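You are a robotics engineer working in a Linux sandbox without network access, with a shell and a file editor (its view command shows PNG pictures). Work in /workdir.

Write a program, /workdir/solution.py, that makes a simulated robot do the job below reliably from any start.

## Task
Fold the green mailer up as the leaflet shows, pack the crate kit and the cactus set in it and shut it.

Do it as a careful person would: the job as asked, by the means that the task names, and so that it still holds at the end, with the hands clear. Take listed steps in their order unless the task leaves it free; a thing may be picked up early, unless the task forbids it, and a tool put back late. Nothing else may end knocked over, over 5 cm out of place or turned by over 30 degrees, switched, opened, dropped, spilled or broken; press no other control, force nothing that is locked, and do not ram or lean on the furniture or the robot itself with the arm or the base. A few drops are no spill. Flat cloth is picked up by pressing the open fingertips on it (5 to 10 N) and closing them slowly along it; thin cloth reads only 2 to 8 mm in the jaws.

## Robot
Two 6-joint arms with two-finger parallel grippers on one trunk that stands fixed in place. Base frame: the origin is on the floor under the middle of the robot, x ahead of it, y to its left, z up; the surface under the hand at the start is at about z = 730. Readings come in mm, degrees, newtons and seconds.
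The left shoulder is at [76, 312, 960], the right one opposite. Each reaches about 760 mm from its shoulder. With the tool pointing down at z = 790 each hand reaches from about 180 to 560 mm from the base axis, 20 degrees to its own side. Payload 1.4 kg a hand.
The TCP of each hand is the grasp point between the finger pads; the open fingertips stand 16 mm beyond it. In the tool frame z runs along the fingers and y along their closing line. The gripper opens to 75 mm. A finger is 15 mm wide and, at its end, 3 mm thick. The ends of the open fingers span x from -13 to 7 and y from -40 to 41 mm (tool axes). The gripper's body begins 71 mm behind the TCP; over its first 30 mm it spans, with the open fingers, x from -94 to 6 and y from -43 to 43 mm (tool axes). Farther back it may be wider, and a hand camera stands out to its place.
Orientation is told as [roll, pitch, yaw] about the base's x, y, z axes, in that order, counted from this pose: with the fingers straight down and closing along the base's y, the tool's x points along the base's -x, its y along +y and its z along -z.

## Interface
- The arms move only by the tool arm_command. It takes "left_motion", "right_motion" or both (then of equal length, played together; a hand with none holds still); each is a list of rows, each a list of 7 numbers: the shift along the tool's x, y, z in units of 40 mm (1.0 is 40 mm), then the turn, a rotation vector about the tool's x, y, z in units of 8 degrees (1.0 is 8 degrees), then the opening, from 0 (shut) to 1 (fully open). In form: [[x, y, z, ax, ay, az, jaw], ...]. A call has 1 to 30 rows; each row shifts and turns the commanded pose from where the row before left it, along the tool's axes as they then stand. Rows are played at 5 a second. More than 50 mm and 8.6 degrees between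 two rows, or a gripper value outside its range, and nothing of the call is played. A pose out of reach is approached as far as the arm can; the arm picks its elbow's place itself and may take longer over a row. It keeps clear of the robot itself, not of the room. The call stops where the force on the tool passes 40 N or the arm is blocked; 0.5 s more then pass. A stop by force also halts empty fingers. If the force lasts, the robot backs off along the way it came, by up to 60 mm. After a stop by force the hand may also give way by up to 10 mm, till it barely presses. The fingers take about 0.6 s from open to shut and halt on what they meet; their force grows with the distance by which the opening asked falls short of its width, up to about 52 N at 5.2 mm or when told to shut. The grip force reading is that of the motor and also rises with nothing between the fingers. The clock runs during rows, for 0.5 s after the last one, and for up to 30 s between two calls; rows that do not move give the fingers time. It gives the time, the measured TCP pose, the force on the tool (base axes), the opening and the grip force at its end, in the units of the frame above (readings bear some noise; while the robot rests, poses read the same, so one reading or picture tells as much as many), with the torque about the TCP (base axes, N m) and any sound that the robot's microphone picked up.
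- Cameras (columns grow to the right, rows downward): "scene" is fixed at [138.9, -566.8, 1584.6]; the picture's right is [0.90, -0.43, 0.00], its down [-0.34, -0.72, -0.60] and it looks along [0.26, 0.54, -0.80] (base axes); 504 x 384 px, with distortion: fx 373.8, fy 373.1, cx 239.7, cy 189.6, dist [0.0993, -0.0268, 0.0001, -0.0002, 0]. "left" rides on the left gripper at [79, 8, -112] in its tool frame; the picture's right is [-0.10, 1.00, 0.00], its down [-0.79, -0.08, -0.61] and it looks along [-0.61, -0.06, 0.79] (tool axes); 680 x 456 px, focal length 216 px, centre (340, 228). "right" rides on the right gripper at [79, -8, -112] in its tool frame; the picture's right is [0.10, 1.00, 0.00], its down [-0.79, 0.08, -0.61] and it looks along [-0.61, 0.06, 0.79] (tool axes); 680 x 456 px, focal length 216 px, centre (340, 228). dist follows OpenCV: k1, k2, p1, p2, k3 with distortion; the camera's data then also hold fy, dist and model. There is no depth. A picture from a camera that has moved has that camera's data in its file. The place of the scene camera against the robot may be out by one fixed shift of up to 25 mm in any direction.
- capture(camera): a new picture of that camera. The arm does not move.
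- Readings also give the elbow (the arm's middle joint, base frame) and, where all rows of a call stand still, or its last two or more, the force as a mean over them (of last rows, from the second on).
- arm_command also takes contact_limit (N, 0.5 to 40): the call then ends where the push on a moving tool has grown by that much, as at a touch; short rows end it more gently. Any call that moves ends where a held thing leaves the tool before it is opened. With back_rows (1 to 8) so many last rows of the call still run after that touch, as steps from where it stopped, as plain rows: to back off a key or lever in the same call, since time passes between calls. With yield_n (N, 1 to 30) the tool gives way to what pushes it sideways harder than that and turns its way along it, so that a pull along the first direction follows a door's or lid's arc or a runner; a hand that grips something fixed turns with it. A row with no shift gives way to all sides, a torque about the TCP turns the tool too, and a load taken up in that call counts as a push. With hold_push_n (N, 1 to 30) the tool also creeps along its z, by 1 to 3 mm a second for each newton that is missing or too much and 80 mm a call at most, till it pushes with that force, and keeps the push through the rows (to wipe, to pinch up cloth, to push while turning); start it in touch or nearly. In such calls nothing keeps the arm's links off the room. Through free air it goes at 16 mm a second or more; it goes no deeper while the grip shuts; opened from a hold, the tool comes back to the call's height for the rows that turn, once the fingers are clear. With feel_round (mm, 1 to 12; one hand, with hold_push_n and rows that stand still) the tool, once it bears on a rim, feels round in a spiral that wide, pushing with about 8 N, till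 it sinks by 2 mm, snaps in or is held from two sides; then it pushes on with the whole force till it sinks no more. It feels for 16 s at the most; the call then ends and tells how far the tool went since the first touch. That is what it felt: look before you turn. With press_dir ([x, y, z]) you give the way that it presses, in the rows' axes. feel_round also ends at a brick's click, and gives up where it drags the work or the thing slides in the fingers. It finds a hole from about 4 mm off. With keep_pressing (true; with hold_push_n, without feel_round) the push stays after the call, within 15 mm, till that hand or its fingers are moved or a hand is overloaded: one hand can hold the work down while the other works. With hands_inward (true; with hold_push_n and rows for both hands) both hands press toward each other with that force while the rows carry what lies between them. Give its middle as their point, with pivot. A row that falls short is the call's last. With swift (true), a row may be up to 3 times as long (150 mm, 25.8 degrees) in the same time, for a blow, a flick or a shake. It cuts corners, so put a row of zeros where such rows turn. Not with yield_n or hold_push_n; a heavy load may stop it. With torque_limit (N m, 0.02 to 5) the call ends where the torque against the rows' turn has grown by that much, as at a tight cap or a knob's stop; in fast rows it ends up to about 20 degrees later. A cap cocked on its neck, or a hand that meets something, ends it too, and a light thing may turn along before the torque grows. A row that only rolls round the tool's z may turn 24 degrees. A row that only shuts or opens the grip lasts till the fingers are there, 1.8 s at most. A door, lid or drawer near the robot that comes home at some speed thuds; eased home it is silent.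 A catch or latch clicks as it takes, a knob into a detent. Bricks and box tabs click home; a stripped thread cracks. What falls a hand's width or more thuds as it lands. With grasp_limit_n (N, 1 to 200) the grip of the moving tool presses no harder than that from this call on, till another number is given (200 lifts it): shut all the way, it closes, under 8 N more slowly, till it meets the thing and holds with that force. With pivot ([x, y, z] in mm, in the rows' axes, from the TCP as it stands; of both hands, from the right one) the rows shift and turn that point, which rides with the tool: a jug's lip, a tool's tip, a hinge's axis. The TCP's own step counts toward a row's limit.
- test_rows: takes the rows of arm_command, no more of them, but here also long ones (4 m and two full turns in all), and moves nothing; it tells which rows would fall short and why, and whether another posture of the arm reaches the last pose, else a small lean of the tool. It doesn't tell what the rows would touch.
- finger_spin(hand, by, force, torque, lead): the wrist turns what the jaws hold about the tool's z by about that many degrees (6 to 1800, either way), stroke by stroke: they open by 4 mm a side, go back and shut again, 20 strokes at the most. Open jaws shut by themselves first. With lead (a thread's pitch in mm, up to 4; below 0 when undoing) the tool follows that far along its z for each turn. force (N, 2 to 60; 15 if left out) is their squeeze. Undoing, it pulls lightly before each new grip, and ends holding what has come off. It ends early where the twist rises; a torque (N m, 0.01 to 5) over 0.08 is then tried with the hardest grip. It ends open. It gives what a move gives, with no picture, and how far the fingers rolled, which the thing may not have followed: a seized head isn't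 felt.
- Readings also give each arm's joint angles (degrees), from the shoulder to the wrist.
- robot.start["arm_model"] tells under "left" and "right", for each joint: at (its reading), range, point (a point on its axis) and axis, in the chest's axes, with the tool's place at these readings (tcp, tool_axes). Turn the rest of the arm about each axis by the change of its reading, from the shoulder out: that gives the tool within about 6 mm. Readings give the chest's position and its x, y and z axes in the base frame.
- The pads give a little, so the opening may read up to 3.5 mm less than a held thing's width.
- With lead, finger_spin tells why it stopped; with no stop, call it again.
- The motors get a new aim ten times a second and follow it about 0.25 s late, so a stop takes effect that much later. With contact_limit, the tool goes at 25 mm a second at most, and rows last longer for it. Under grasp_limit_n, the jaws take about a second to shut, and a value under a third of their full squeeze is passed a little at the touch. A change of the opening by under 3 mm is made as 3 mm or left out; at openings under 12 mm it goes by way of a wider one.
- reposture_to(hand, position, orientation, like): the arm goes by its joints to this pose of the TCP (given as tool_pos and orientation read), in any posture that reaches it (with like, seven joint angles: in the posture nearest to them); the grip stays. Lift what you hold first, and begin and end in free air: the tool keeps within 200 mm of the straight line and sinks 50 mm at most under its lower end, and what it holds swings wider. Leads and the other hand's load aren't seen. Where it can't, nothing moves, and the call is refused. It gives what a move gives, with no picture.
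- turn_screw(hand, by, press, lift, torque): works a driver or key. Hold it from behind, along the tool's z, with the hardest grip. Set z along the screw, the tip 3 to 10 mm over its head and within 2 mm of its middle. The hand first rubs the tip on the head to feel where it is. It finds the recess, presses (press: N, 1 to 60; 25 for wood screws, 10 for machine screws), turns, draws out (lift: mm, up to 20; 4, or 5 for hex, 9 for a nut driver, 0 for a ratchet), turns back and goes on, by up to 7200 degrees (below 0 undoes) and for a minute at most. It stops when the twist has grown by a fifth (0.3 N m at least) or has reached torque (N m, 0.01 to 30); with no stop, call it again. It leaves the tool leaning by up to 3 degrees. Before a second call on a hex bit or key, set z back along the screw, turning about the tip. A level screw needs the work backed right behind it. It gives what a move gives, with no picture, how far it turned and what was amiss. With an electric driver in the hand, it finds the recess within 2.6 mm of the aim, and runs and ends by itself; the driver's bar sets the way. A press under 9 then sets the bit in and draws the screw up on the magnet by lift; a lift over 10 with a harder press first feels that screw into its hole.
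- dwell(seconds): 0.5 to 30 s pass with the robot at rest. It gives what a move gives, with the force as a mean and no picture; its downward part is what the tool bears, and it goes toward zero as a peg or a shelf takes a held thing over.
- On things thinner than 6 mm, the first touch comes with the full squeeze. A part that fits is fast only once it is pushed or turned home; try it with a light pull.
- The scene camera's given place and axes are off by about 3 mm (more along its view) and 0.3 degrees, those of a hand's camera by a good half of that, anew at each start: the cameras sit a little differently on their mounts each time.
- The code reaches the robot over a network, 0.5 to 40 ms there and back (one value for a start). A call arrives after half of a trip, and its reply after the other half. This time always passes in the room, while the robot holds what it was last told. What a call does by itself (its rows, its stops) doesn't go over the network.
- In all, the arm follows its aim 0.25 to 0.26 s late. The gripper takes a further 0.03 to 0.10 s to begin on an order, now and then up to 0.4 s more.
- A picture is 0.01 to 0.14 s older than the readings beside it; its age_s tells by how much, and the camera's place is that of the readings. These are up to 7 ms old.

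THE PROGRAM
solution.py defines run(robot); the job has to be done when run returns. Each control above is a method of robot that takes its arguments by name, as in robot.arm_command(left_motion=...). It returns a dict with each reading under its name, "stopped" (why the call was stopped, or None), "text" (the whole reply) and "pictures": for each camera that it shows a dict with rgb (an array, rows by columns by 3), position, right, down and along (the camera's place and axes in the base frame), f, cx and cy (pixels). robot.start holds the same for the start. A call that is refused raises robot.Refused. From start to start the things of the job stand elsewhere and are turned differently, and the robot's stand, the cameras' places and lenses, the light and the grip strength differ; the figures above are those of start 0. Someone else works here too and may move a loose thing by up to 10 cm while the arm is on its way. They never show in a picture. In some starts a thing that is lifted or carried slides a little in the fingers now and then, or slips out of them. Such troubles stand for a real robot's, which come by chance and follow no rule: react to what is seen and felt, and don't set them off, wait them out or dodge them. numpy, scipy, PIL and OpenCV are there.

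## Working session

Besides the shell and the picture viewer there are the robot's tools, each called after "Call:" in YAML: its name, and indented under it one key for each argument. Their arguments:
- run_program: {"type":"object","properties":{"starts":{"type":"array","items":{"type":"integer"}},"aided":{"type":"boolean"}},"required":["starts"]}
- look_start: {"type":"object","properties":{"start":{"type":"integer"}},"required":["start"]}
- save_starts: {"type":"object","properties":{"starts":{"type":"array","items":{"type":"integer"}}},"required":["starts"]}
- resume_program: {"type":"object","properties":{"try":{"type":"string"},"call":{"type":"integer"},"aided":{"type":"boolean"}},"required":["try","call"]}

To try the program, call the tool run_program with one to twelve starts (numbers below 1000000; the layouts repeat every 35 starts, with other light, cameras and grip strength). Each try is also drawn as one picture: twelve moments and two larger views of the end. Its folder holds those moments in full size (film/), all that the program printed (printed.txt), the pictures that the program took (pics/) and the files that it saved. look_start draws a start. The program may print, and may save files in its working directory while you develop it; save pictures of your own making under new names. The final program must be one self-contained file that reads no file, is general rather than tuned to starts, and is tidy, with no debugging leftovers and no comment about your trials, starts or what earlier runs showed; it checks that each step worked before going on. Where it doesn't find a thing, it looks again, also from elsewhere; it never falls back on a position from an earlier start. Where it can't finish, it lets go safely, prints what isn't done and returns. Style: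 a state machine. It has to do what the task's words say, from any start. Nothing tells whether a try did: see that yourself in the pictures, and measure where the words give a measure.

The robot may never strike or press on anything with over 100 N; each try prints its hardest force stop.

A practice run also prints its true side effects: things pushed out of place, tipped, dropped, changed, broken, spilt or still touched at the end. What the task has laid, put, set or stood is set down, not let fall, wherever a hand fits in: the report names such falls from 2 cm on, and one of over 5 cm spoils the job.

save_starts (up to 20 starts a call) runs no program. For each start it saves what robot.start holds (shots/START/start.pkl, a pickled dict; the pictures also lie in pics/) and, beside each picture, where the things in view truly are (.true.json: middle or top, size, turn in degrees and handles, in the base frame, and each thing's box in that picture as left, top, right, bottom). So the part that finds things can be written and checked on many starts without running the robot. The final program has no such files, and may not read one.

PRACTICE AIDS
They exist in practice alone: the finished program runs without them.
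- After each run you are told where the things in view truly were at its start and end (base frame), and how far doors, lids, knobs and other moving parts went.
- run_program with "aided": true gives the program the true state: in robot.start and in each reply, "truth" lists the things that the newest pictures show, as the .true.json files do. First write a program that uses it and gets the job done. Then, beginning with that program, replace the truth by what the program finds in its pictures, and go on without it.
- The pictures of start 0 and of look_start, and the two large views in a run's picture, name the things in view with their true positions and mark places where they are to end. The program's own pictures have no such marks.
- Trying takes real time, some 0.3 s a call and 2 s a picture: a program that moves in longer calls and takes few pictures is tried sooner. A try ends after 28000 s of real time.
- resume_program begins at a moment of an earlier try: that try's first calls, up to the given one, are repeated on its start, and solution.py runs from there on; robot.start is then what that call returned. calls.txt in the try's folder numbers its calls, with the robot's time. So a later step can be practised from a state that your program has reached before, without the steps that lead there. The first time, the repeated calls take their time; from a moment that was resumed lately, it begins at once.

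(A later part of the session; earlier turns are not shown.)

Call:
run_program:
  starts: [186,188,194,205,184,195,202,206,177,207,189,198]
  aided: true

```text
start 186: the program ran to its end; ended at 413 s after 271 calls; force stops 0; side effects: none; picture: runs/083_start186/film.png
truly, at the start (base frame, mm): green mailer middle [293.0, 33.0, 731.0], turned -122.0 degrees; crate kit middle [509.0, 171.0, 738.0], turned 69.0 degrees; green mailer inside top [297.0, 31.0, 733.0], turned -122.0 degrees; cactus set middle [426.0, -194.0, 738.0], turned 145.0 degrees; green mailer left wall top middle [369.0, 156.0, 731.0], turned to -0.0 degrees (shut 90.0, open 0.0); green mailer left outer wall middle [352.0, 129.0, 731.0], turned to -0.0 degrees (shut 90.0, open 0.0); green mailer left inner wall middle [385.0, 183.0, 731.0], turned to -0.0 degrees (shut 90.0, open 0.0); green mailer left front ear middle [281.0, 158.0, 731.0], turned to -0.0 degrees (shut 90.0, open 0.0); green mailer left back ear middle [411.0, 79.0, 731.0], turned to 0.0 degrees (shut 90.0, open 0.0); green mailer front wall middle [228.0, 73.0, 731.0], turned to 0.0 degrees (shut 90.0, open 0.0); green mailer back wall middle [360.0, -8.0, 731.0], turned to -0.0 degrees (shut 90.0, open 0.0); green mailer left lid wing middle [473.0, 32.0, 731.0], turned to 0.0 degrees (shut 90.0, open 0.0); stair tread middle [318.0, -570.0, 772.0], turned -180.0 degrees; stair tread middle [221.0, -570.0, 772.0], turned -180.0 degrees; green mailer lid middle [424.0, -48.0, 731.0], turned to -0.0 degrees (shut 90.0, open 0.0); newel post middle [420.0, -542.0, 769.0], turned 180.0 degrees
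truly, at the end (base frame, mm): green mailer middle [344.0, 5.0, 732.0], turned -92.0 degrees; crate kit middle [533.0, 194.0, 738.0], turned 119.0 degrees; green mailer inside top [348.0, 5.0, 733.0], turned -92.0 degrees; stair tread middle [318.0, -570.0, 772.0], turned -180.0 degrees; stair tread middle [221.0, -570.0, 772.0], turned -180.0 degrees; newel post middle [420.0, -542.0, 769.0], turned 180.0 degrees; green mailer left inner wall middle [349.0, 181.0, 732.0], turned to 0.0 degrees (shut 90.0, open 0.0); green mailer right inner wall middle [338.0, -171.0, 732.0], turned to 0.0 degrees (shut 90.0, open 0.0); pole sleeve middle [470.0, -542.0, 763.0], turned 180.0 degrees; green mailer left wall top middle [348.0, 150.0, 732.0], turned to 0.1 degrees (shut 90.0, open 0.0); green mailer right wall top middle [339.0, -140.0, 732.0], turned to 0.0 degrees (shut 90.0, open 0.0); green mailer left front ear middle [271.0, 109.0, 732.0], turned to 0.0 degrees (shut 90.0, open 0.0); green mailer left outer wall middle [347.0, 118.0, 732.0], turned to 0.1 degrees (shut 90.0, open 0.0); glazed roof panel middle [68.0, -560.0, 738.0], turned 180.0 degrees; stair tread middle [318.0, -662.0, 772.0], turned -180.0 degrees; green mailer right outer wall middle [340.0, -107.0, 732.0], turned to 0.3 degrees (shut 90.0, open 0.0)
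truly, parts that move: green mailer left wall top turns from 90 (shut) to 0 (open) degrees: -0 at the start, -0 to 0.3 on the way, 0.1 at the end; green mailer left outer wall turns from 90 (shut) to 0 (open) degrees: -0 at the start, -0 to 0.3 on the way, 0.1 at the end; green mailer left inner wall turns from 90 (shut) to 0 (open) degrees: -0 at the start, -0 to 0.1 on the way, 0 at the end; green mailer left front ear turns from 90 (shut) to 0 (open) degrees: -0 at the start, -0 to -0 on the way, 0 at the end; green mailer left back ear turns from 90 (shut) to 0 (open) degrees: 0 at the start, 0 to 0.3 on the way, 0.3 at the end; green mailer front wall turns from 90 (shut) to 0 (open) degrees: 0 at the start, 0 to 0.1 on the way, 0.1 at the end; green mailer back wall turns from 90 (shut) to 0 (open) degrees: -0 at the start, -0 to 0.1 on the way, -0 at the end; green mailer left lid wing turns from 90 (shut) to 0 (open) degrees: 0 at the start, 0 to 0 on the way, 0 at the end

start 188: the program ran to its end; ended at 486 s after 294 calls; force stops 0; side effects: none; picture: runs/083_start188/film.png
truly, at the start (base frame, mm): green mailer middle [400.0, -78.0, 731.0], turned 134.0 degrees; crate kit middle [519.0, 83.0, 738.0], turned -59.0 degrees; green mailer inside top [397.0, -81.0, 733.0], turned 134.0 degrees; cactus set middle [518.0, -307.0, 738.0], turned 137.0 degrees; stair tread middle [318.0, -670.0, 772.0], turned -180.0 degrees; stair tread middle [221.0, -670.0, 772.0], turned -180.0 degrees; newel post middle [420.0, -642.0, 769.0], turned 180.0 degrees; pole sleeve middle [470.0, -642.0, 763.0], turned 180.0 degrees; stair tread middle [318.0, -762.0, 772.0], turned -180.0 degrees; stair tread middle [221.0, -762.0, 772.0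], turned -180.0 degrees; glazed roof panel middle [68.0, -660.0, 738.0], turned 180.0 degrees; tiled stair base middle [470.0, -775.0, 839.0], turned 180.0 degrees; green mailer left lid wing middle [354.0, -252.0, 731.0], turned to 0.0 degrees (shut 90.0, open 0.0); green mailer tuck flap middle [237.0, -235.0, 731.0], turned to -0.0 degrees (shut 90.0, open 0.0); stair tread middle [618.0, -664.0, 772.0], turned 0.0 degrees; green mailer lid middle [289.0, -185.0, 731.0], turned to -0.0 degrees (shut 90.0, open 0.0)
truly, at the end (base frame, mm): green mailer middle [356.0, 15.0, 732.0], turned -88.0 degrees; crate kit middle [509.0, 198.0, 738.0], turned -95.0 degrees; green mailer inside top [360.0, 15.0, 733.0], turned -88.0 degrees; cactus set middle [515.0, -304.0, 738.0], turned 137.0 degrees; green mailer left inner wall middle [351.0, 192.0, 732.0], turned to 0.0 degrees (shut 90.0, open 0.0); green mailer right inner wall middle [361.0, -161.0, 732.0], turned to 0.0 degrees (shut 90.0, open 0.0); green mailer left wall top middle [352.0, 160.0, 732.0], turned to -0.1 degrees (shut 90.0, open 0.0); green mailer right wall top middle [360.0, -129.0, 732.0], turned to 0.0 degrees (shut 90.0, open 0.0); green mailer left front ear middle [277.0, 114.0, 732.0], turned to 0.2 degrees (shut 90.0, open 0.0); green mailer left outer wall middle [353.0, 128.0, 732.0], turned to 0.1 degrees (shut 90.0, open 0.0); newel post middle [420.0, -642.0, 769.0], turned 180.0 degrees; green mailer right outer wall middle [359.0, -97.0, 732.0], turned to 0.1 degrees (shut 90.0, open 0.0); green mailer right front ear middle [283.0, -88.0, 732.0], turned to 0.1 degrees (shut 90.0, open 0.0); stair tread middle [318.0, -670.0, 772.0], turned -180.0 degrees; stair tread middle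 [221.0, -670.0, 772.0], turned -180.0 degrees; pole sleeve middle [470.0, -642.0, 763.0], turned 180.0 degrees
truly, parts that move: green mailer left lid wing turns from 90 (shut) to 0 (open) degrees: 0 at the start, 0 to 0.1 on the way, 0.1 at the end; green mailer tuck flap turns from 90 (shut) to 0 (open) degrees: -0 at the start, -0 to -0 on the way, 0 at the end; green mailer lid turns from 90 (shut) to 0 (open) degrees: -0 at the start, -0 to 0.1 on the way, 0 at the end; green mailer left back ear turns from 90 (shut) to 0 (open) degrees: 0 at the start, 0 to 0.4 on the way, 0.4 at the end; green mailer back wall turns from 90 (shut) to 0 (open) degrees: -0 at the start, -0 to 0.1 on the way, -0 at the end; green mailer right lid wing turns from 90 (shut) to 0 (open) degrees: 0 at the start, 0 to 0.2 on the way, 0.2 at the end; green mailer left outer wall turns from 90 (shut) to 0 (open) degrees: -0 at the start, -0 to 0.2 on the way, 0.1 at the end; green mailer left wall top turns from 90 (shut) to 0 (open) degrees: -0 at the start, -0.3 to 0.2 on the way, -0.1 at the end

start 194: the program ran to its end; ended at 365 s after 252 calls; force stops 0; side effects: none; picture: runs/083_start194/film.png
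truly, at the start (base frame, mm): green mailer middle [299.0, -12.0, 731.0], turned -99.0 degrees; crate kit middle [488.0, 153.0, 738.0], turned -3.0 degrees; green mailer inside top [303.0, -13.0, 733.0], turned -99.0 degrees; cactus set middle [467.0, -278.0, 738.0], turned 51.0 degrees; stair tread middle [221.0, -670.0, 772.0], turned -180.0 degrees; stair tread middle [318.0, -670.0, 772.0], turned -180.0 degrees; newel post middle [420.0, -642.0, 769.0], turned 180.0 degrees; pole sleeve middle [470.0, -642.0, 763.0], turned 180.0 degrees; glazed roof panel middle [68.0, -660.0, 738.0], turned 180.0 degrees; green mailer left inner wall middle [328.0, 162.0, 731.0], turned to -0.0 degrees (shut 90.0, open 0.0); stair tread middle [221.0, -762.0, 772.0], turned -180.0 degrees; stair tread middle [318.0, -762.0, 772.0], turned -180.0 degrees; green mailer right inner wall middle [270.0, -186.0, 731.0], turned to -0.0 degrees (shut 90.0, open 0.0); green mailer left wall top middle [323.0, 131.0, 731.0], turned to -0.0 degrees (shut 90.0, open 0.0); green mailer right wall top middle [275.0, -155.0, 731.0], turned to -0.0 degrees (shut 90.0, open 0.0); green mailer left front ear middle [241.0, 100.0, 731.0], turned to -0.0 degrees (shut 90.0, open 0.0)
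truly, at the end (base frame, mm): green mailer middle [337.0, 8.0, 732.0], turned -90.0 degrees; crate kit middle [524.0, 181.0, 738.0], turned -58.0 degrees; green mailer inside top [341.0, 8.0, 733.0], turned -90.0 degrees; cactus set middle [466.0, -279.0, 738.0], turned 52.0 degrees; green mailer right inner wall middle [336.0, -169.0, 732.0], turned to -0.0 degrees (shut 90.0, open 0.0); green mailer left inner wall middle [337.0, 184.0, 732.0], turned to 0.0 degrees (shut 90.0, open 0.0); green mailer right wall top middle [336.0, -137.0, 732.0], turned to -0.0 degrees (shut 90.0, open 0.0); green mailer left wall top middle [337.0, 153.0, 732.0], turned to -0.0 degrees (shut 90.0, open 0.0); green mailer right outer wall middle [336.0, -105.0, 732.0], turned to 0.1 degrees (shut 90.0, open 0.0); green mailer left outer wall middle [337.0, 120.0, 732.0], turned to 0.1 degrees (shut 90.0, open 0.0); green mailer left front ear middle [261.0, 109.0, 732.0], turned to 0.1 degrees (shut 90.0, open 0.0); green mailer right front ear middle [260.0, -93.0, 732.0], turned to 0.0 degrees (shut 90.0, open 0.0); newel post middle [420.0, -642.0, 769.0], turned 180.0 degrees; stair tread middle [318.0, -670.0, 772.0], turned -180.0 degrees; stair tread middle [221.0, -670.0, 772.0], turned -180.0 degrees; green mailer right back ear middle [412.0, -94.0, 732.0], turned to 0.1 degrees (shut 90.0, open 0.0)
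truly, parts that move: green mailer left inner wall turns from 90 (shut) to 0 (open) degrees: -0 at the start, -0 to -0 on the way, 0 at the end; green mailer right inner wall turns from 90 (shut) to 0 (open) degrees: -0 at the start, -0 to -0 on the way, -0 at the end; green mailer left wall top turns from 90 (shut) to 0 (open) degrees: -0 at the start, -0 to 0.3 on the way, -0 at the end; green mailer right wall top turns from 90 (shut) to 0 (open) degrees: -0 at the start, -0 to -0 on the way, -0 at the end; green mailer left front ear turns from 90 (shut) to 0 (open) degrees: -0 at the start, -0 to 0.1 on the way, 0.1 at the end; green mailer right outer wall turns from 90 (shut) to 0 (open) degrees: -0 at the start, -0 to 0.1 on the way, 0.1 at the end; green mailer right back ear turns from 90 (shut) to 0 (open) degrees: 0 at the start, 0 to 0.1 on the way, 0.1 at the end; green mailer left outer wall turns from 90 (shut) to 0 (open) degrees: -0 at the start, -0 to 0.3 on the way, 0.1 at the end

start 205: the program ran to its end; ended at 999 s after 482 calls; force stops 0; side effects: none; picture: runs/083_start205/film.png
truly, at the start (base frame, mm): green mailer middle [325.0, 86.0, 731.0], turned -118.0 degrees; crate kit middle [525.0, 231.0, 738.0], turned -117.0 degrees; green mailer inside top [328.0, 84.0, 733.0], turned -118.0 degrees; cactus set middle [413.0, -152.0, 738.0], turned 164.0 degrees; stair tread middle [318.0, -570.0, 772.0], turned -180.0 degrees; newel post middle [420.0, -542.0, 769.0], turned 180.0 degrees; stair tread middle [221.0, -570.0, 772.0], turned -180.0 degrees; pole sleeve middle [470.0, -542.0, 763.0], turned 180.0 degrees; stair tread middle [318.0, -662.0, 772.0], turned -180.0 degrees; stair tread middle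 [221.0, -662.0, 772.0], turned -180.0 degrees; tiled stair base middle [470.0, -675.0, 839.0], turned 180.0 degrees; green mailer left inner wall middle [408.0, 241.0, 731.0], turned to -0.0 degrees (shut 90.0, open 0.0); green mailer left front ear middle [305.0, 210.0, 731.0], turned to -0.0 degrees (shut 90.0, open 0.0); green mailer left wall top middle [393.0, 213.0, 731.0], turned to -0.0 degrees (shut 90.0, open 0.0); green mailer right inner wall middle [241.0, -70.0, 731.0], turned to -0.0 degrees (shut 90.0, open 0.0); green mailer left outer wall middle [378.0, 185.0, 731.0], turned to -0.0 degrees (shut 90.0, open 0.0)
truly, at the end (base frame, mm): green mailer middle [404.0, -17.0, 731.0], turned -93.0 degrees; crate kit middle [525.0, 232.0, 738.0], turned -116.0 degrees; green mailer inside top [408.0, -18.0, 733.0], turned -93.0 degrees; cactus set middle [529.0, -178.0, 738.0], turned 149.0 degrees; stair tread middle [318.0, -570.0, 772.0], turned -180.0 degrees; stair tread middle [221.0, -570.0, 772.0], turned -180.0 degrees; newel post middle [420.0, -542.0, 769.0], turned 180.0 degrees; pole sleeve middle [470.0, -542.0, 763.0], turned 180.0 degrees; green mailer right wall top middle [397.0, -139.0, 779.0], turned to 10.2 degrees (shut 90.0, open 0.0); green mailer right inner wall middle [398.0, -124.0, 804.0], turned to 67.7 degrees (shut 90.0, open 0.0); green mailer left inner wall middle [413.0, 159.0, 732.0], turned to 0.6 degrees (shut 90.0, open 0.0); green mailer right outer wall middle [398.0, -119.0, 754.0], turned to 50.2 degrees (shut 90.0, open 0.0); stair tread middle [318.0, -662.0, 772.0], turned -180.0 degrees; stair tread middle [221.0, -662.0, 772.0], turned -180.0 degrees; green mailer right front ear middle [369.0, -96.0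, 761.0], turned to 87.5 degrees (shut 90.0, open 0.0); green mailer right lid wing middle [466.0, -114.0, 835.0], turned to 2.1 degrees (shut 90.0, open 0.0)
truly, parts that move: green mailer left inner wall turns from 90 (shut) to 0 (open) degrees: -0 at the start, -0 to 0.7 on the way, 0.6 at the end; green mailer left front ear turns from 90 (shut) to 0 (open) degrees: -0 at the start, -8.9 to 145.5 on the way, 86.4 at the end; green mailer left wall top turns from 90 (shut) to 0 (open) degrees: -0 at the start, -0 to 1 on the way, 0.7 at the end; green mailer right inner wall turns from 90 (shut) to 0 (open) degrees: -0 at the start, -0 to 121.3 on the way, 67.7 at the end; green mailer left outer wall turns from 90 (shut) to 0 (open) degrees: -0 at the start, -0 to 13.9 on the way, 0.1 at the end; green mailer front wall turns from 90 (shut) to 0 (open) degrees: 0 at the start, 0 to 139 on the way, 82.8 at the end; green mailer left back ear turns from 90 (shut) to 0 (open) degrees: 0 at the start, -4.8 to 154.1 on the way, 91.7 at the end; green mailer back wall turns from 90 (shut) to 0 (open) degrees: -0 at the start, -0.5 to 138 on the way, 78.1 at the end

start 184: the program ran to its end; ended at 1246 s after 622 calls; force stops 0; side effects: none; picture: runs/083_start184/film.png
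truly, at the start (base frame, mm): green mailer middle [449.0, -135.0, 731.0], turned -58.0 degrees; crate kit middle [593.0, 117.0, 738.0], turned -174.0 degrees; green mailer inside top [453.0, -132.0, 733.0], turned -58.0 degrees; cactus set middle [641.0, -234.0, 738.0], turned -157.0 degrees; green mailer front wall middle [384.0, -175.0, 731.0], turned to 0.0 degrees (shut 90.0, open 0.0); green mailer right front ear middle [438.0, -260.0, 731.0], turned to -0.0 degrees (shut 90.0, open 0.0); green mailer left front ear middle [332.0, -89.0, 731.0], turned to -0.0 degrees (shut 90.0, open 0.0); green mailer right outer wall middle [509.0, -230.0, 731.0], turned to -0.0 degrees (shut 90.0, open 0.0); green mailer right wall top middle [526.0, -258.0, 731.0], turned to -0.0 degrees (shut 90.0, open 0.0); green mailer left outer wall middle [390.0, -39.0, 731.0], turned to -0.0 degrees (shut 90.0, open 0.0); green mailer right inner wall middle [542.0, -285.0, 731.0], turned to -0.0 degrees (shut 90.0, open 0.0); green mailer left wall top middle [373.0, -11.0, 731.0], turned to -0.0 degrees (shut 90.0, open 0.0); green mailer back wall middle [515.0, -94.0, 731.0], turned to -0.0 degrees (shut 90.0, open 0.0); green mailer right back ear middle [567.0, -180.0, 731.0], turned to 0.0 degrees (shut 90.0, open 0.0); green mailer left inner wall middle [357.0, 15.0, 731.0], turned to -0.0 degrees (shut 90.0, open 0.0); green mailer left back ear middle [461.0, -9.0, 731.0], turned to 0.0 degrees (shut 90.0, open 0.0)
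truly, at the end (base frame, mm): green mailer middle [464.0, 78.0, 731.0], turned -95.0 degrees; crate kit middle [473.0, 77.0, 741.0], turned 89.0 degrees; green mailer inside top [468.0, 77.0, 733.0], turned -95.0 degrees; cactus set middle [474.0, 76.0, 758.0], turned -98.0 degrees; green mailer left wall top middle [471.0, 157.0, 790.0], turned to 82.0 degrees (shut 90.0, open 0.0); green mailer left lid wing middle [481.0, 148.0, 825.0], turned to 90.2 degrees (shut 90.0, open 0.0); green mailer left outer wall middle [472.0, 161.0, 761.0], turned to 89.6 degrees (shut 90.0, open 0.0); green mailer left inner wall middle [471.0, 154.0, 762.0], turned to 97.2 degrees (shut 90.0, open 0.0); stair tread middle [321.0, -670.0, 772.0], turned -180.0 degrees; green mailer tuck flap middle [451.0, 79.0, 872.0], turned to 77.0 degrees (shut 90.0, open 0.0); glazed roof panel middle [168.0, -660.0, 738.0], turned 180.0 degrees; stair tread middle [418.0, -670.0, 772.0], turned -180.0 degrees; green mailer front wall middle [416.0, 82.0, 760.0], turned to 89.4 degrees (shut 90.0, open 0.0); newel post middle [520.0, -642.0, 769.0], turned 180.0 degrees; green mailer lid middle [494.0, 75.0, 833.0], turned to 22.1 degrees (shut 90.0, open 0.0); green mailer back wall middle [512.0, 73.0, 761.0], turned to 90.6 degrees (shut 90.0, open 0.0)
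truly, parts that move: green mailer front wall turns from 90 (shut) to 0 (open) degrees: 0 at the start, 0 to 139.8 on the way, 89.4 at the end; green mailer right front ear turns from 90 (shut) to 0 (open) degrees: -0 at the start, -10.5 to 148 on the way, 89.4 at the end; green mailer left front ear turns from 90 (shut) to 0 (open) degrees: -0 at the start, -10.5 to 145.2 on the way, 89.4 at the end; green mailer right outer wall turns from 90 (shut) to 0 (open) degrees: -0 at the start, -0.8 to 90.4 on the way, 89.6 at the end; green mailer right wall top turns from 90 (shut) to 0 (open) degrees: -0 at the start, -0.1 to 83.3 on the way, 79.1 at the end; green mailer left outer wall turns from 90 (shut) to 0 (open) degrees: -0 at the start, -0 to 90.4 on the way, 89.6 at the end; green mailer right inner wall turns from 90 (shut) to 0 (open) degrees: -0 at the start, -0.1 to 118.1 on the way, 100.1 at the end; green mailer left wall top turns from 90 (shut) to 0 (open) degrees: -0 at the start, -0 to 98.9 on the way, 82 at the end

start 195: the program ran to its end; ended at 1130 s after 545 calls; force stops 0; side effects: none; picture: runs/083_start195/film.png
truly, at the start (base frame, mm): green mailer middle [442.0, 99.0, 731.0], turned -106.0 degrees; crate kit middle [644.0, 243.0, 738.0], turned 33.0 degrees; green mailer inside top [446.0, 97.0, 733.0], turned -106.0 degrees; cactus set middle [553.0, -125.0, 738.0], turned -32.0 degrees; stair tread middle [371.0, -570.0, 772.0], turned -180.0 degrees; stair tread middle [468.0, -570.0, 772.0], turned -180.0 degrees; glazed roof panel middle [218.0, -560.0, 738.0], turned 180.0 degrees; stair tread middle [371.0, -662.0, 772.0], turned -180.0 degrees; newel post middle [570.0, -542.0, 769.0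], turned 180.0 degrees; green mailer front wall middle [368.0, 120.0, 731.0], turned to 0.0 degrees (shut 90.0, open 0.0); stair tread middle [468.0, -662.0, 772.0], turned -180.0 degrees; green mailer left front ear middle [398.0, 217.0, 731.0], turned to -0.0 degrees (shut 90.0, open 0.0); green mailer right front ear middle [341.0, 23.0, 731.0], turned to -0.0 degrees (shut 90.0, open 0.0); pole sleeve middle [620.0, -542.0, 763.0], turned 180.0 degrees; green mailer left outer wall middle [474.0, 206.0, 731.0], turned to -0.0 degrees (shut 90.0, open 0.0); green mailer left wall top middle [483.0, 237.0, 731.0], turned to -0.0 degrees (shut 90.0, open 0.0)
truly, at the end (base frame, mm): stair tread middle [371.0, -570.0, 772.0], turned -180.0 degrees; glazed roof panel middle [218.0, -560.0, 738.0], turned 180.0 degrees; stair tread middle [468.0, -570.0, 772.0], turned -180.0 degrees; green mailer right wall top middle [390.0, -69.0, 790.0], turned to 78.6 degrees (shut 90.0, open 0.0); green mailer right outer wall middle [390.0, -72.0, 761.0], turned to 89.6 degrees (shut 90.0, open 0.0); green mailer right inner wall middle [390.0, -65.0, 763.0], turned to 100.6 degrees (shut 90.0, open 0.0); stair tread middle [371.0, -662.0, 772.0], turned -180.0 degrees; green mailer left wall top middle [387.0, 92.0, 790.0], turned to 82.0 degrees (shut 90.0, open 0.0); newel post middle [570.0, -542.0, 769.0], turned 180.0 degrees; green mailer left outer wall middle [387.0, 95.0, 761.0], turned to 89.6 degrees (shut 90.0, open 0.0); green mailer left inner wall middle [387.0, 88.0, 762.0], turned to 97.2 degrees (shut 90.0, open 0.0); stair tread middle [468.0, -662.0, 772.0], turned -180.0 degrees; pole sleeve middle [620.0, -542.0, 763.0], turned 180.0 degrees; green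 mailer lid middle [389.0, 11.0, 787.0], turned to 91.5 degrees (shut 90.0, open 0.0); green mailer front wall middle [339.0, 10.0, 760.0], turned to 89.1 degrees (shut 90.0, open 0.0)
truly, parts that move: green mailer front wall turns from 90 (shut) to 0 (open) degrees: 0 at the start, 0 to 139.5 on the way, 89.1 at the end; green mailer left front ear turns from 90 (shut) to 0 (open) degrees: -0 at the start, -9.9 to 145 on the way, 89.4 at the end; green mailer right front ear turns from 90 (shut) to 0 (open) degrees: -0 at the start, -9.9 to 144.5 on the way, 89.4 at the end; green mailer left outer wall turns from 90 (shut) to 0 (open) degrees: -0 at the start, -0 to 90.4 on the way, 89.6 at the end; green mailer left wall top turns from 90 (shut) to 0 (open) degrees: -0 at the start, -0 to 99.2 on the way, 82 at the end; green mailer left inner wall turns from 90 (shut) to 0 (open) degrees: -0 at the start, -0 to 117.8 on the way, 97.2 at the end; green mailer right inner wall turns from 90 (shut) to 0 (open) degrees: -0 at the start, -0 to 118.9 on the way, 100.6 at the end; green mailer left back ear turns from 90 (shut) to 0 (open) degrees: 0 at the start, -6.7 to 153.9 on the way, 89.4 at the end

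start 202: the program ran to its end; ended at 1193 s after 574 calls; force stops 0; side effects: none; picture: runs/083_start202/film.png
truly, at the start (base frame, mm): green mailer middle [484.0, -73.0, 731.0], turned -99.0 degrees; crate kit middle [679.0, 102.0, 738.0], turned -72.0 degrees; green mailer inside top [488.0, -74.0, 733.0], turned -99.0 degrees; cactus set middle [666.0, -272.0, 738.0], turned 115.0 degrees; green mailer right front ear middle [393.0, -161.0, 731.0], turned to -0.0 degrees (shut 90.0, open 0.0); green mailer right wall top middle [461.0, -216.0, 731.0], turned to -0.0 degrees (shut 90.0, open 0.0); green mailer right inner wall middle [456.0, -247.0, 731.0], turned to -0.0 degrees (shut 90.0, open 0.0); green mailer right outer wall middle [466.0, -184.0, 731.0], turned to -0.0 degrees (shut 90.0, open 0.0); green mailer front wall middle [408.0, -61.0, 731.0], turned to 0.0 degrees (shut 90.0, open 0.0); green mailer right back ear middle [543.0, -185.0, 731.0], turned to 0.0 degrees (shut 90.0, open 0.0); green mailer back wall middle [561.0, -86.0, 731.0], turned to -0.0 degrees (shut 90.0, open 0.0); green mailer left front ear middle [425.0, 39.0, 731.0], turned to -0.0 degrees (shut 90.0, open 0.0); green mailer right lid wing middle [620.0, -190.0, 731.0], turned to 0.0 degrees (shut 90.0, open 0.0); green mailer left outer wall middle [502.0, 38.0, 731.0], turned to -0.0 degrees (shut 90.0, open 0.0); green mailer lid middle [635.0, -98.0, 731.0], turned to -0.0 degrees (shut 90.0, open 0.0); green mailer left back ear middle [575.0, 14.0, 731.0], turned to 0.0 degrees (shut 90.0, open 0.0)
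truly, at the end (base frame, mm): green mailer right wall top middle [411.0, -79.0, 790.0], turned to 77.9 degrees (shut 90.0, open 0.0); glazed roof panel middle [218.0, -660.0, 738.0], turned 180.0 degrees; stair tread middle [371.0, -670.0, 772.0], turned -180.0 degrees; green mailer left wall top middle [403.0, 82.0, 790.0], turned to 83.2 degrees (shut 90.0, open 0.0); green mailer right outer wall middle [411.0, -82.0, 761.0], turned to 89.6 degrees (shut 90.0, open 0.0); green mailer right inner wall middle [410.0, -75.0, 763.0], turned to 101.2 degrees (shut 90.0, open 0.0); green mailer left outer wall middle [403.0, 85.0, 761.0], turned to 89.6 degrees (shut 90.0, open 0.0); green mailer left inner wall middle [403.0, 78.0, 762.0], turned to 96.1 degrees (shut 90.0, open 0.0); stair tread middle [468.0, -670.0, 772.0], turned -180.0 degrees; newel post middle [570.0, -642.0, 769.0], turned 180.0 degrees; green mailer front wall middle [358.0, -1.0, 760.0], turned to 89.1 degrees (shut 90.0, open 0.0); green mailer lid middle [407.0, 1.0, 787.0], turned to 91.2 degrees (shut 90.0, open 0.0); stair tread middle [371.0, -762.0, 772.0], turned -180.0 degrees; pole sleeve middle [620.0, -642.0, 763.0], turned 180.0 degrees
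truly, parts that move: green mailer right front ear turns from 90 (shut) to 0 (open) degrees: -0 at the start, -12.3 to 147.2 on the way, 89.4 at the end; green mailer right wall top turns from 90 (shut) to 0 (open) degrees: -0 at the start, -0 to 88.7 on the way, 77.9 at the end; green mailer right inner wall turns from 90 (shut) to 0 (open) degrees: -0 at the start, -0 to 117.5 on the way, 101.2 at the end; green mailer right outer wall turns from 90 (shut) to 0 (open) degrees: -0 at the start, -0.3 to 90.4 on the way, 89.6 at the end; green mailer front wall turns from 90 (shut) to 0 (open) degrees: 0 at the start, 0 to 140.6 on the way, 89.1 at the end; green mailer right back ear turns from 90 (shut) to 0 (open) degrees: 0 at the start, -1.2 to 152.8 on the way, 89.4 at the end; green mailer back wall turns from 90 (shut) to 0 (open) degrees: -0 at the start, -0.6 to 139.6 on the way, 91.3 at the end; green mailer left front ear turns from 90 (shut) to 0 (open) degrees: -0 at the start, -12.3 to 149.9 on the way, 89.4 at the end

start 206: the program ran to its end; ended at 944 s after 482 calls; force stops 0; side effects: none; picture: runs/083_start206/film.png
truly, at the start (base frame, mm): green mailer middle [473.0, 62.0, 731.0], turned -75.0 degrees; crate kit middle [626.0, 297.0, 738.0], turned 90.0 degrees; green mailer inside top [477.0, 63.0, 733.0], turned -75.0 degrees; cactus set middle [695.0, -102.0, 738.0], turned 46.0 degrees; stair tread middle [371.0, -520.0, 772.0], turned -180.0 degrees; stair tread middle [468.0, -520.0, 772.0], turned -180.0 degrees; stair tread middle [371.0, -612.0, 772.0], turned -180.0 degrees; glazed roof panel middle [218.0, -510.0, 738.0], turned 180.0 degrees; stair tread middle [468.0, -612.0, 772.0], turned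 -180.0 degrees; newel post middle [570.0, -492.0, 769.0], turned 180.0 degrees; pole sleeve middle [620.0, -492.0, 763.0], turned 180.0 degrees; tiled stair base middle [620.0, -625.0, 839.0], turned 180.0 degrees; green mailer left inner wall middle [427.0, 233.0, 731.0], turned to -0.0 degrees (shut 90.0, open 0.0); green mailer left wall top middle [436.0, 202.0, 731.0], turned to -0.0 degrees (shut 90.0, open 0.0)
truly, at the end (base frame, mm): green mailer middle [401.0, -9.0, 731.0], turned -91.0 degrees; crate kit middle [572.0, 285.0, 738.0], turned 90.0 degrees; green mailer inside top [405.0, -9.0, 733.0], turned -91.0 degrees; cactus set middle [597.0, -132.0, 738.0], turned 42.0 degrees; glazed roof panel middle [218.0, -510.0, 738.0], turned 180.0 degrees; stair tread middle [371.0, -520.0, 772.0], turned -180.0 degrees; stair tread middle [468.0, -520.0, 772.0], turned -180.0 degrees; stair tread middle [371.0, -612.0, 772.0], turned -180.0 degrees; green mailer right wall top middle [400.0, -130.0, 779.0], turned to 14.5 degrees (shut 90.0, open 0.0); green mailer right inner wall middle [400.0, -113.0, 804.0], turned to 66.0 degrees (shut 90.0, open 0.0); green mailer left inner wall middle [404.0, 168.0, 732.0], turned to 0.8 degrees (shut 90.0, open 0.0); green mailer right outer wall middle [400.0, -111.0, 754.0], turned to 50.3 degrees (shut 90.0, open 0.0); green mailer left wall top middle [403.0, 136.0, 732.0], turned to 0.8 degrees (shut 90.0, open 0.0); green mailer right front ear middle [370.0, -88.0, 761.0], turned to 89.3 degrees (shut 90.0, open 0.0); stair tread middle [468.0, -612.0, 772.0], turned -180.0 degrees; green mailer right lid wing middle [469.0, -103.0, 834.0], turned to 3.3 degrees (shut 90.0, open 0.0)
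truly, parts that move: green mailer left inner wall turns from 90 (shut) to 0 (open) degrees: -0 at the start, -0 to 1.2 on the way, 0.8 at the end; green mailer left wall top turns from 90 (shut) to 0 (open) degrees: -0 at the start, -0 to 3.5 on the way, 0.8 at the end; green mailer left front ear turns from 90 (shut) to 0 (open) degrees: -0 at the start, -10.3 to 144.3 on the way, 85.9 at the end; green mailer left outer wall turns from 90 (shut) to 0 (open) degrees: -0 at the start, -0 to 11.9 on the way, 0.1 at the end; green mailer left back ear turns from 90 (shut) to 0 (open) degrees: 0 at the start, -6.1 to 161.7 on the way, 96.4 at the end; green mailer back wall turns from 90 (shut) to 0 (open) degrees: -0 at the start, -0.5 to 138.8 on the way, 77.8 at the end; green mailer left lid wing turns from 90 (shut) to 0 (open) degrees: 0 at the start, -3.6 to 0.1 on the way, -1 at the end; green mailer front wall turns from 90 (shut) to 0 (open) degrees: 0 at the start, 0 to 139.7 on the way, 83.5 at the end

start 177: the program ran to its end; ended at 1194 s after 604 calls; force stops 0; side effects: none; picture: runs/083_start177/film.png
truly, at the start (base frame, mm): green mailer middle [443.0, 26.0, 731.0], turned -115.0 degrees; crate kit middle [622.0, 243.0, 738.0], turned 77.0 degrees; green mailer inside top [446.0, 24.0, 733.0], turned -115.0 degrees; cactus set middle [684.0, -174.0, 738.0], turned -35.0 degrees; glazed roof panel middle [218.0, -560.0, 738.0], turned 180.0 degrees; stair tread middle [371.0, -570.0, 772.0], turned -180.0 degrees; stair tread middle [468.0, -570.0, 772.0], turned -180.0 degrees; stair tread middle [371.0, -662.0, 772.0], turned -180.0 degrees; stair tread middle [468.0, -662.0, 772.0], turned -180.0 degrees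; newel post middle [570.0, -542.0, 769.0], turned 180.0 degrees; green mailer right inner wall middle [367.0, -133.0, 731.0], turned to -0.0 degrees (shut 90.0, open 0.0); pole sleeve middle [620.0, -542.0, 763.0], turned 180.0 degrees; green mailer right wall top middle [381.0, -105.0, 731.0], turned to -0.0 degrees (shut 90.0, open 0.0)
truly, at the end (base frame, mm): green mailer middle [474.0, -73.0, 731.0], turned -80.0 degrees; crate kit middle [472.0, -75.0, 741.0], turned -81.0 degrees; green mailer inside top [478.0, -72.0, 733.0], turned -80.0 degrees; cactus set middle [472.0, -71.0, 758.0], turned 2.0 degrees; glazed roof panel middle [218.0, -560.0, 738.0], turned 180.0 degrees; stair tread middle [371.0, -570.0, 772.0], turned -180.0 degrees; stair tread middle [468.0, -570.0, 772.0], turned -180.0 degrees; green mailer right wall top middle [488.0, -152.0, 790.0], turned to 75.9 degrees (shut 90.0, open 0.0); green mailer right lid wing middle [499.0, -140.0, 827.0], turned to 93.7 degrees (shut 90.0, open 0.0); stair tread middle [371.0, -662.0, 772.0], turned -180.0 degrees; green mailer right outer wall middle [488.0, -155.0, 761.0], turned to 89.7 degrees (shut 90.0, open 0.0); green mailer right inner wall middle [487.0, -148.0, 763.0], turned to 103.2 degrees (shut 90.0, open 0.0); green mailer tuck flap middle [466.0, -74.0, 874.0], turned to 80.0 degrees (shut 90.0, open 0.0); green mailer front wall middle [426.0, -81.0, 760.0], turned to 89.7 degrees (shut 90.0, open 0.0); stair tread middle [468.0, -662.0, 772.0], turned -180.0 degrees; green mailer lid middle [506.0, -67.0, 834.0], turned to 18.6 degrees (shut 90.0, open 0.0)
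truly, parts that move: green mailer right inner wall turns from 90 (shut) to 0 (open) degrees: -0 at the start, -0.1 to 118.1 on the way, 103.2 at the end; green mailer right wall top turns from 90 (shut) to 0 (open) degrees: -0 at the start, -0 to 85.8 on the way, 75.9 at the end; green mailer left front ear turns from 90 (shut) to 0 (open) degrees: -0 at the start, -11 to 147.4 on the way, 89.4 at the end; green mailer left inner wall turns from 90 (shut) to 0 (open) degrees: -0 at the start, -0 to 114.9 on the way, 96.2 at the end; green mailer left wall top turns from 90 (shut) to 0 (open) degrees: -0 at the start, -0 to 98.3 on the way, 83 at the end; green mailer right outer wall turns from 90 (shut) to 0 (open) degrees: -0 at the start, -0.2 to 90.4 on the way, 89.7 at the end; green mailer left outer wall turns from 90 (shut) to 0 (open) degrees: -0 at the start, -0 to 90.4 on the way, 89.6 at the end; green mailer front wall turns from 90 (shut) to 0 (open) degrees: 0 at the start, 0 to 140 on the way, 89.7 at the end

start 207: the program ran to its end; ended at 929 s after 459 calls; force stops 0; side effects: none; picture: runs/083_start207/film.png
truly, at the start (base frame, mm): green mailer middle [409.0, -1.0, 731.0], turned -105.0 degrees; crate kit middle [604.0, 239.0, 738.0], turned -54.0 degrees; green mailer inside top [412.0, -2.0, 733.0], turned -105.0 degrees; cactus set middle [657.0, -204.0, 738.0], turned -27.0 degrees; stair tread middle [321.0, -570.0, 772.0], turned -180.0 degrees; stair tread middle [418.0, -570.0, 772.0], turned -180.0 degrees; stair tread middle [321.0, -662.0, 772.0], turned -180.0 degrees; stair tread middle [418.0, -662.0, 772.0], turned -180.0 degrees; newel post middle [520.0, -542.0, 769.0], turned 180.0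 degrees; glazed roof panel middle [168.0, -560.0, 738.0], turned 180.0 degrees; pole sleeve middle [570.0, -542.0, 763.0], turned 180.0 degrees; tiled stair base middle [570.0, -675.0, 839.0], turned 180.0 degrees; green mailer right inner wall middle [364.0, -172.0, 731.0], turned to -0.0 degrees (shut 90.0, open 0.0); stair tread middle [718.0, -564.0, 772.0], turned 0.0 degrees; green mailer right wall top middle [372.0, -141.0, 731.0], turned to -0.0 degrees (shut 90.0, open 0.0)
truly, at the end (base frame, mm): green mailer middle [367.0, -20.0, 731.0], turned -93.0 degrees; crate kit middle [605.0, 239.0, 738.0], turned -55.0 degrees; green mailer inside top [371.0, -20.0, 733.0], turned -93.0 degrees; cactus set middle [563.0, -210.0, 738.0], turned -25.0 degrees; stair tread middle [321.0, -570.0, 772.0], turned -180.0 degrees; glazed roof panel middle [168.0, -560.0, 738.0], turned 180.0 degrees; green mailer right wall top middle [359.0, -142.0, 779.0], turned to 14.5 degrees (shut 90.0, open 0.0); stair tread middle [418.0, -570.0, 772.0], turned -180.0 degrees; green mailer right inner wall middle [360.0, -125.0, 804.0], turned to 65.6 degrees (shut 90.0, open 0.0); green mailer left inner wall middle [377.0, 156.0, 733.0], turned to 1.2 degrees (shut 90.0, open 0.0); green mailer right outer wall middle [360.0, -122.0, 754.0], turned to 50.3 degrees (shut 90.0, open 0.0); green mailer right lid wing middle [432.0, -117.0, 834.0], turned to 2.0 degrees (shut 90.0, open 0.0); green mailer right front ear middle [331.0, -98.0, 761.0], turned to 89.1 degrees (shut 90.0, open 0.0); stair tread middle [321.0, -662.0, 772.0], turned -180.0 degrees; green mailer left wall top middle [375.0, 125.0, 732.0], turned to 1.0 degrees (shut 90.0, open 0.0); newel post middle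 [520.0, -542.0, 769.0], turned 180.0 degrees
truly, parts that move: green mailer right inner wall turns from 90 (shut) to 0 (open) degrees: -0 at the start, -0 to 119.2 on the way, 65.6 at the end; green mailer right wall top turns from 90 (shut) to 0 (open) degrees: -0 at the start, -1.9 to 77.8 on the way, 14.5 at the end; green mailer left inner wall turns from 90 (shut) to 0 (open) degrees: -0 at the start, -0 to 2.7 on the way, 1.2 at the end; green mailer left front ear turns from 90 (shut) to 0 (open) degrees: -0 at the start, -10.4 to 148.1 on the way, 85.6 at the end; green mailer right outer wall turns from 90 (shut) to 0 (open) degrees: -0 at the start, -1.8 to 90.4 on the way, 50.3 at the end; green mailer left wall top turns from 90 (shut) to 0 (open) degrees: -0 at the start, -0 to 4.1 on the way, 1 at the end; green mailer left outer wall turns from 90 (shut) to 0 (open) degrees: -0 at the start, -0.2 to 13.3 on the way, 0.5 at the end; green mailer front wall turns from 90 (shut) to 0 (open) degrees: 0 at the start, 0 to 139.8 on the way, 83.2 at the end

start 189: the program ran to its end; ended at 1441 s after 700 calls; force stops 0; side effects: none; picture: runs/083_start189/film.png
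truly, at the start (base frame, mm): green mailer middle [493.0, -40.0, 731.0], turned 68.0 degrees; crate kit middle [666.0, 205.0, 738.0], turned -74.0 degrees; green mailer inside top [489.0, -39.0, 733.0], turned 68.0 degrees; cactus set middle [659.0, -141.0, 738.0], turned 91.0 degrees; green mailer right lid wing middle [387.0, 104.0, 731.0], turned to 0.0 degrees (shut 90.0, open 0.0); green mailer tuck flap middle [284.0, 46.0, 731.0], turned to -0.0 degrees (shut 90.0, open 0.0); green mailer right back ear middle [461.0, 82.0, 731.0], turned to 0.0 degrees (shut 90.0, open 0.0); green mailer left inner wall middle [426.0, -203.0, 731.0], turned to -0.0 degrees (shut 90.0, open 0.0); green mailer lid middle [351.0, 18.0, 731.0], turned to -0.0 degrees (shut 90.0, open 0.0); green mailer left wall top middle [438.0, -174.0, 731.0], turned to -0.0 degrees (shut 90.0, open 0.0); green mailer left back ear middle [384.0, -104.0, 731.0], turned to 0.0 degrees (shut 90.0, open 0.0); green mailer left outer wall middle [450.0, -144.0, 731.0], turned to -0.0 degrees (shut 90.0, open 0.0); green mailer left lid wing middle [316.0, -67.0, 731.0], turned to 0.0 degrees (shut 90.0, open 0.0); green mailer back wall middle [421.0, -10.0, 731.0], turned to -0.0 degrees (shut 90.0, open 0.0); green mailer right wall top middle [548.0, 94.0, 731.0], turned to -0.0 degrees (shut 90.0, open 0.0); green mailer right outer wall middle [536.0, 64.0, 731.0], turned to -0.0 degrees (shut 90.0, open 0.0)
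truly, at the end (base frame, mm): glazed roof panel middle [218.0, -610.0, 738.0], turned 180.0 degrees; stair tread middle [371.0, -620.0, 772.0], turned -180.0 degrees; green mailer right wall top middle [406.0, -71.0, 790.0], turned to 78.0 degrees (shut 90.0, open 0.0); stair tread middle [468.0, -620.0, 772.0], turned -180.0 degrees; green mailer left wall top middle [404.0, 89.0, 790.0], turned to 81.2 degrees (shut 90.0, open 0.0); green mailer right outer wall middle [406.0, -74.0, 761.0], turned to 89.6 degrees (shut 90.0, open 0.0); green mailer left outer wall middle [404.0, 93.0, 761.0], turned to 89.6 degrees (shut 90.0, open 0.0); green mailer right inner wall middle [406.0, -67.0, 763.0], turned to 101.1 degrees (shut 90.0, open 0.0); green mailer left inner wall middle [404.0, 85.0, 762.0], turned to 98.0 degrees (shut 90.0, open 0.0); stair tread middle [371.0, -712.0, 772.0], turned -180.0 degrees; green mailer front wall middle [356.0, 8.0, 760.0], turned to 89.1 degrees (shut 90.0, open 0.0); green mailer lid middle [405.0, 9.0, 787.0], turned to 91.2 degrees (shut 90.0, open 0.0); stair tread middle [468.0, -712.0, 772.0], turned -180.0 degrees; pole sleeve middle [620.0, -592.0, 763.0], turned 180.0 degrees
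truly, parts that move: green mailer right lid wing turns from 90 (shut) to 0 (open) degrees: 0 at the start, 0 to 158.3 on the way, 94.6 at the end; green mailer tuck flap turns from 90 (shut) to 0 (open) degrees: -0 at the start, -0.5 to 135.1 on the way, 88.4 at the end; green mailer right back ear turns from 90 (shut) to 0 (open) degrees: 0 at the start, -1.2 to 158.5 on the way, 89.4 at the end; green mailer left inner wall turns from 90 (shut) to 0 (open) degrees: -0 at the start, -0 to 118.6 on the way, 98 at the end; green mailer lid turns from 90 (shut) to 0 (open) degrees: -0 at the start, -1.5 to 91.5 on the way, 91.2 at the end; green mailer left wall top turns from 90 (shut) to 0 (open) degrees: -0 at the start, -0 to 98.2 on the way, 81.2 at the end; green mailer left back ear turns from 90 (shut) to 0 (open) degrees: 0 at the start, -6.5 to 149.7 on the way, 89.4 at the end; green mailer left outer wall turns from 90 (shut) to 0 (open) degrees: -0 at the start, -0.1 to 90.4 on the way, 89.6 at the end

start 198: the program ran to its end; ended at 1264 s after 637 calls; force stops 1, the hardest at 45 N; side effects: none; picture: runs/083_start198/film.png
truly, at the start (base frame, mm): green mailer middle [424.0, -139.0, 731.0], turned -90.0 degrees; crate kit middle [615.0, 75.0, 738.0], turned -151.0 degrees; green mailer inside top [428.0, -139.0, 733.0], turned -90.0 degrees; cactus set middle [581.0, -321.0, 738.0], turned -12.0 degrees; glazed roof panel middle [168.0, -710.0, 738.0], turned 180.0 degrees; stair tread middle [321.0, -720.0, 772.0], turned -180.0 degrees; stair tread middle [418.0, -720.0, 772.0], turned -180.0 degrees; green mailer right inner wall middle [424.0, -316.0, 731.0], turned to -0.0 degrees (shut 90.0, open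 0.0); green mailer right front ear middle [348.0, -240.0, 731.0], turned to -0.0 degrees (shut 90.0, open 0.0); green mailer right wall top middle [424.0, -284.0, 731.0], turned to -0.0 degrees (shut 90.0, open 0.0); stair tread middle [321.0, -812.0, 772.0], turned -180.0 degrees; green mailer right outer wall middle [424.0, -252.0, 731.0], turned to -0.0 degrees (shut 90.0, open 0.0)
truly, at the end (base frame, mm): green mailer right wall top middle [409.0, -78.0, 790.0], turned to 76.4 degrees (shut 90.0, open 0.0); green mailer left wall top middle [397.0, 82.0, 790.0], turned to 85.9 degrees (shut 90.0, open 0.0); green mailer right outer wall middle [410.0, -82.0, 761.0], turned to 89.7 degrees (shut 90.0, open 0.0); green mailer left outer wall middle [397.0, 85.0, 761.0], turned to 89.5 degrees (shut 90.0, open 0.0); green mailer right inner wall middle [409.0, -75.0, 763.0], turned to 102.7 degrees (shut 90.0, open 0.0); green mailer left inner wall middle [397.0, 78.0, 762.0], turned to 93.4 degrees (shut 90.0, open 0.0); stair tread middle [321.0, -720.0, 772.0], turned -180.0 degrees; glazed roof panel middle [168.0, -710.0, 738.0], turned 180.0 degrees; stair tread middle [418.0, -720.0, 772.0], turned -180.0 degrees; green mailer front wall middle [354.0, -2.0, 760.0], turned to 89.1 degrees (shut 90.0, open 0.0); green mailer lid middle [404.0, 2.0, 787.0], turned to 91.5 degrees (shut 90.0, open 0.0); newel post middle [520.0, -692.0, 769.0], turned 180.0 degrees; green mailer back wall middle [451.0, 5.0, 761.0], turned to 91.3 degrees (shut 90.0, open 0.0)
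truly, parts that move: green mailer right inner wall turns from 90 (shut) to 0 (open) degrees: -0 at the start, -0 to 118.3 on the way, 102.7 at the end; green mailer right front ear turns from 90 (shut) to 0 (open) degrees: -0 at the start, -11.7 to 150.1 on the way, 89.4 at the end; green mailer right wall top turns from 90 (shut) to 0 (open) degrees: -0 at the start, -0.2 to 82 on the way, 76.4 at the end; green mailer right outer wall turns from 90 (shut) to 0 (open) degrees: -0 at the start, -2.5 to 90.4 on the way, 89.7 at the end; green mailer front wall turns from 90 (shut) to 0 (open) degrees: 0 at the start, 0 to 140.4 on the way, 89.1 at the end; green mailer right back ear turns from 90 (shut) to 0 (open) degrees: 0 at the start, -4.8 to 154.5 on the way, 89.4 at the end; green mailer back wall turns from 90 (shut) to 0 (open) degrees: -0 at the start, -0.5 to 138 on the way, 91.3 at the end; green mailer right lid wing turns from 90 (shut) to 0 (open) degrees: 0 at the start, 0 to 159.1 on the way, 94.3 at the end
```

```bash
cd /workdir; for d in 186 194; do echo "== $d"; awk '/^CK s3/,0' runs/083_start$d/log.txt | cut -c1-170 | head -22; done; echo == 205;  awk '/^CK s3/,/^CK s4/' runs/083_start205/log.txt | cut -c1-170 | head -22
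```

```text
== 186
CK s3 fold the front wall call 82 t 158 01:35 cpu 13
82 in the way crate kit [414.2 203.8 450.7]
84 pack crat [0.79, 0.69] [416.  204.5  91.3] [422.0, 204.0, 738.0] 90.00
86 pack crat [0.71, 0.7] [414.  204.2 451. ] [422.0, 204.0, 738.0] 90.00
89 gripped l:(202,66,4) e(-0,-3,-3) F(0,-1,1) g51 ::  |343,5,-92
99 seen r 0.91 [335.6   5.  -92. ]  ::  |342,5,-92
   # 104 ["right hand out of reach, approached as far as the arm can: row 5 (row 5: the arm would meet the robot's body; short by 11.0 mm and 2.0 degrees)"]
MISHAP a pose is out of reach ['fold_front', 'peel_front', 'peel']
CK r115 RETRY a pose is out of reach call 115 t 211 01:36 cpu 15
118 seen lrs 0.91 [337.8   5.  -91.7] F~0 ::  |343,5,-92
120 seen r 0.92 [335.9   5.2 -91.7]  ::  |343,5,-92
   # 122 ["right hand out of reach, approached as far as the arm can: row 5 (row 5: the arm would meet the robot's body; short by 20.0 mm and 4.0 degrees)"]
MISHAP a pose is out of reach ['fold_front', 'peel_front', 'peel']
CK r133 RETRY a pose is out of reach call 133 t 234 01:37 cpu 17
136 seen lrs 0.91 [338.    4.7 -91.7] F~0 ::  |343,5,-92
138 seen r 0.91 [335.6   5.4 -91.7]  ::  |343,5,-92
   # 143 ["right hand out of reach, approached as far as the arm can: row 5 (row 5: the arm would meet the robot's body; short by 24.0 mm and 5.0 degrees)"]
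MISHAP a pose is out of reach ['fold_front', 'peel_front', 'peel']
CK r154 RETRY a pose is out of reach call 154 t 259 01:38 cpu 20
157 seen lrs 0.92 [337.6   4.6 -91.7] F~0 ::  |343,5,-92
159 seen r 0.91 [335.3   5.1 -91.7]  ::  |343,5,-92
   # 163 ["right hand out of reach, approached as far as the arm can: row 5 (row 5: the arm would meet the robot's body; short by 14.0 mm and 3.0 degrees)"]
== 194
CK s3 fold the front wall call 77 t 139 01:34 cpu 11
79 seen r 0.91 [335.7  -0.4 -91.9]  ::  |337,8,-90
   # 84 ["right hand out of reach, approached as far as the arm can: row 5 (row 5: the arm would meet the robot's body; short by 24.0 mm and 5.0 degrees)"]
MISHAP a pose is out of reach ['fold_front', 'peel_front', 'peel']
CK r95 RETRY a pose is out of reach call 95 t 162 01:35 cpu 12
98 seen lrs 0.95 [337.3  -0.6 -91.6] F~0 ::  |337,8,-90
100 seen r 0.91 [336.2  -1.  -92. ]  ::  |337,8,-90
   # 103 ["right hand out of reach, approached as far as the arm can: row 5 (row 5: the arm would meet the robot's body; short by 22.0 mm and 4.0 degrees)"]
MISHAP a pose is out of reach ['fold_front', 'peel_front', 'peel']
CK r114 RETRY a pose is out of reach call 114 t 186 01:35 cpu 15
117 seen lrs 0.96 [337.4  -0.6 -91.6] F~0 ::  |337,8,-90
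119 seen r 0.90 [336.1  -1.  -92. ]  ::  |337,8,-90
   # 124 ["right hand out of reach, approached as far as the arm can: row 5 (row 5: the arm would meet the robot's body; short by 20.0 mm and 4.0 degrees)"]
MISHAP a pose is out of reach ['fold_front', 'peel_front', 'peel']
CK r135 RETRY a pose is out of reach call 135 t 211 01:36 cpu 17
138 seen lrs 0.95 [337.5  -0.5 -91.6] F~-0 ::  |337,8,-90
140 seen r 0.92 [335.8  -1.  -91.9]  ::  |337,8,-90
   # 145 ["right hand out of reach, approached as far as the arm can: row 5 (row 5: the arm would meet the robot's body; short by 28.0 mm and 5.0 degrees)"]
MISHAP a pose is out of reach ['fold_front', 'peel_front', 'peel']
CK r156 RETRY a pose is out of reach call 156 t 236 01:37 cpu 21
159 seen lrs 0.96 [337.4  -0.6 -91.6] F~-0 ::  |337,8,-90
161 seen r 0.91 [335.7  -0.6 -91.9]  ::  |337,8,-90
== 205
CK s3 fold the front wall call 87 t 172 01:36 cpu 13
89 seen r 0.92 [351.8  -0.6 -90.8]  ::  |355,-3,-91
94 pinch 8.8 r:(58,-47,3) e(-0,-6,-1) F(3,-2,24) g64 ::  |353,-2,-91
95 rolled r:(58,-48,2) e(1,-4,-8) F(4,-6,20) g54 :: F=41 |354,-2,-91
99 seen r 0.89 [351.2   0.6 -90.6] F~17 :: F=16 |355,-3,-91
101 at edge r:(60,-100,3) e(0,2,-0) F(1,-5,3) g75 l:(25,24,-1) e(-0,-1,-5) F(1,-1,23) g75 ::  |355,-3,-91
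107 aim 149.72
108 held r:(60,-15,31) e(1,-2,3) F(0,-0,5) g75 l:(25,25,-1) e(-0,-0,-5) F(2,-0,23) g75 :: F=139 Lfe=-9 Rfe=-9 |356,-3,-91
116 seen lrs 0.90 [355.7  -1.7 -90.5] F~81 :: Lfe=-1 Rfe=-1 |355,-3,-91
CK s4 fold the back wall call 116 t 240 01:39 cpu 15
```

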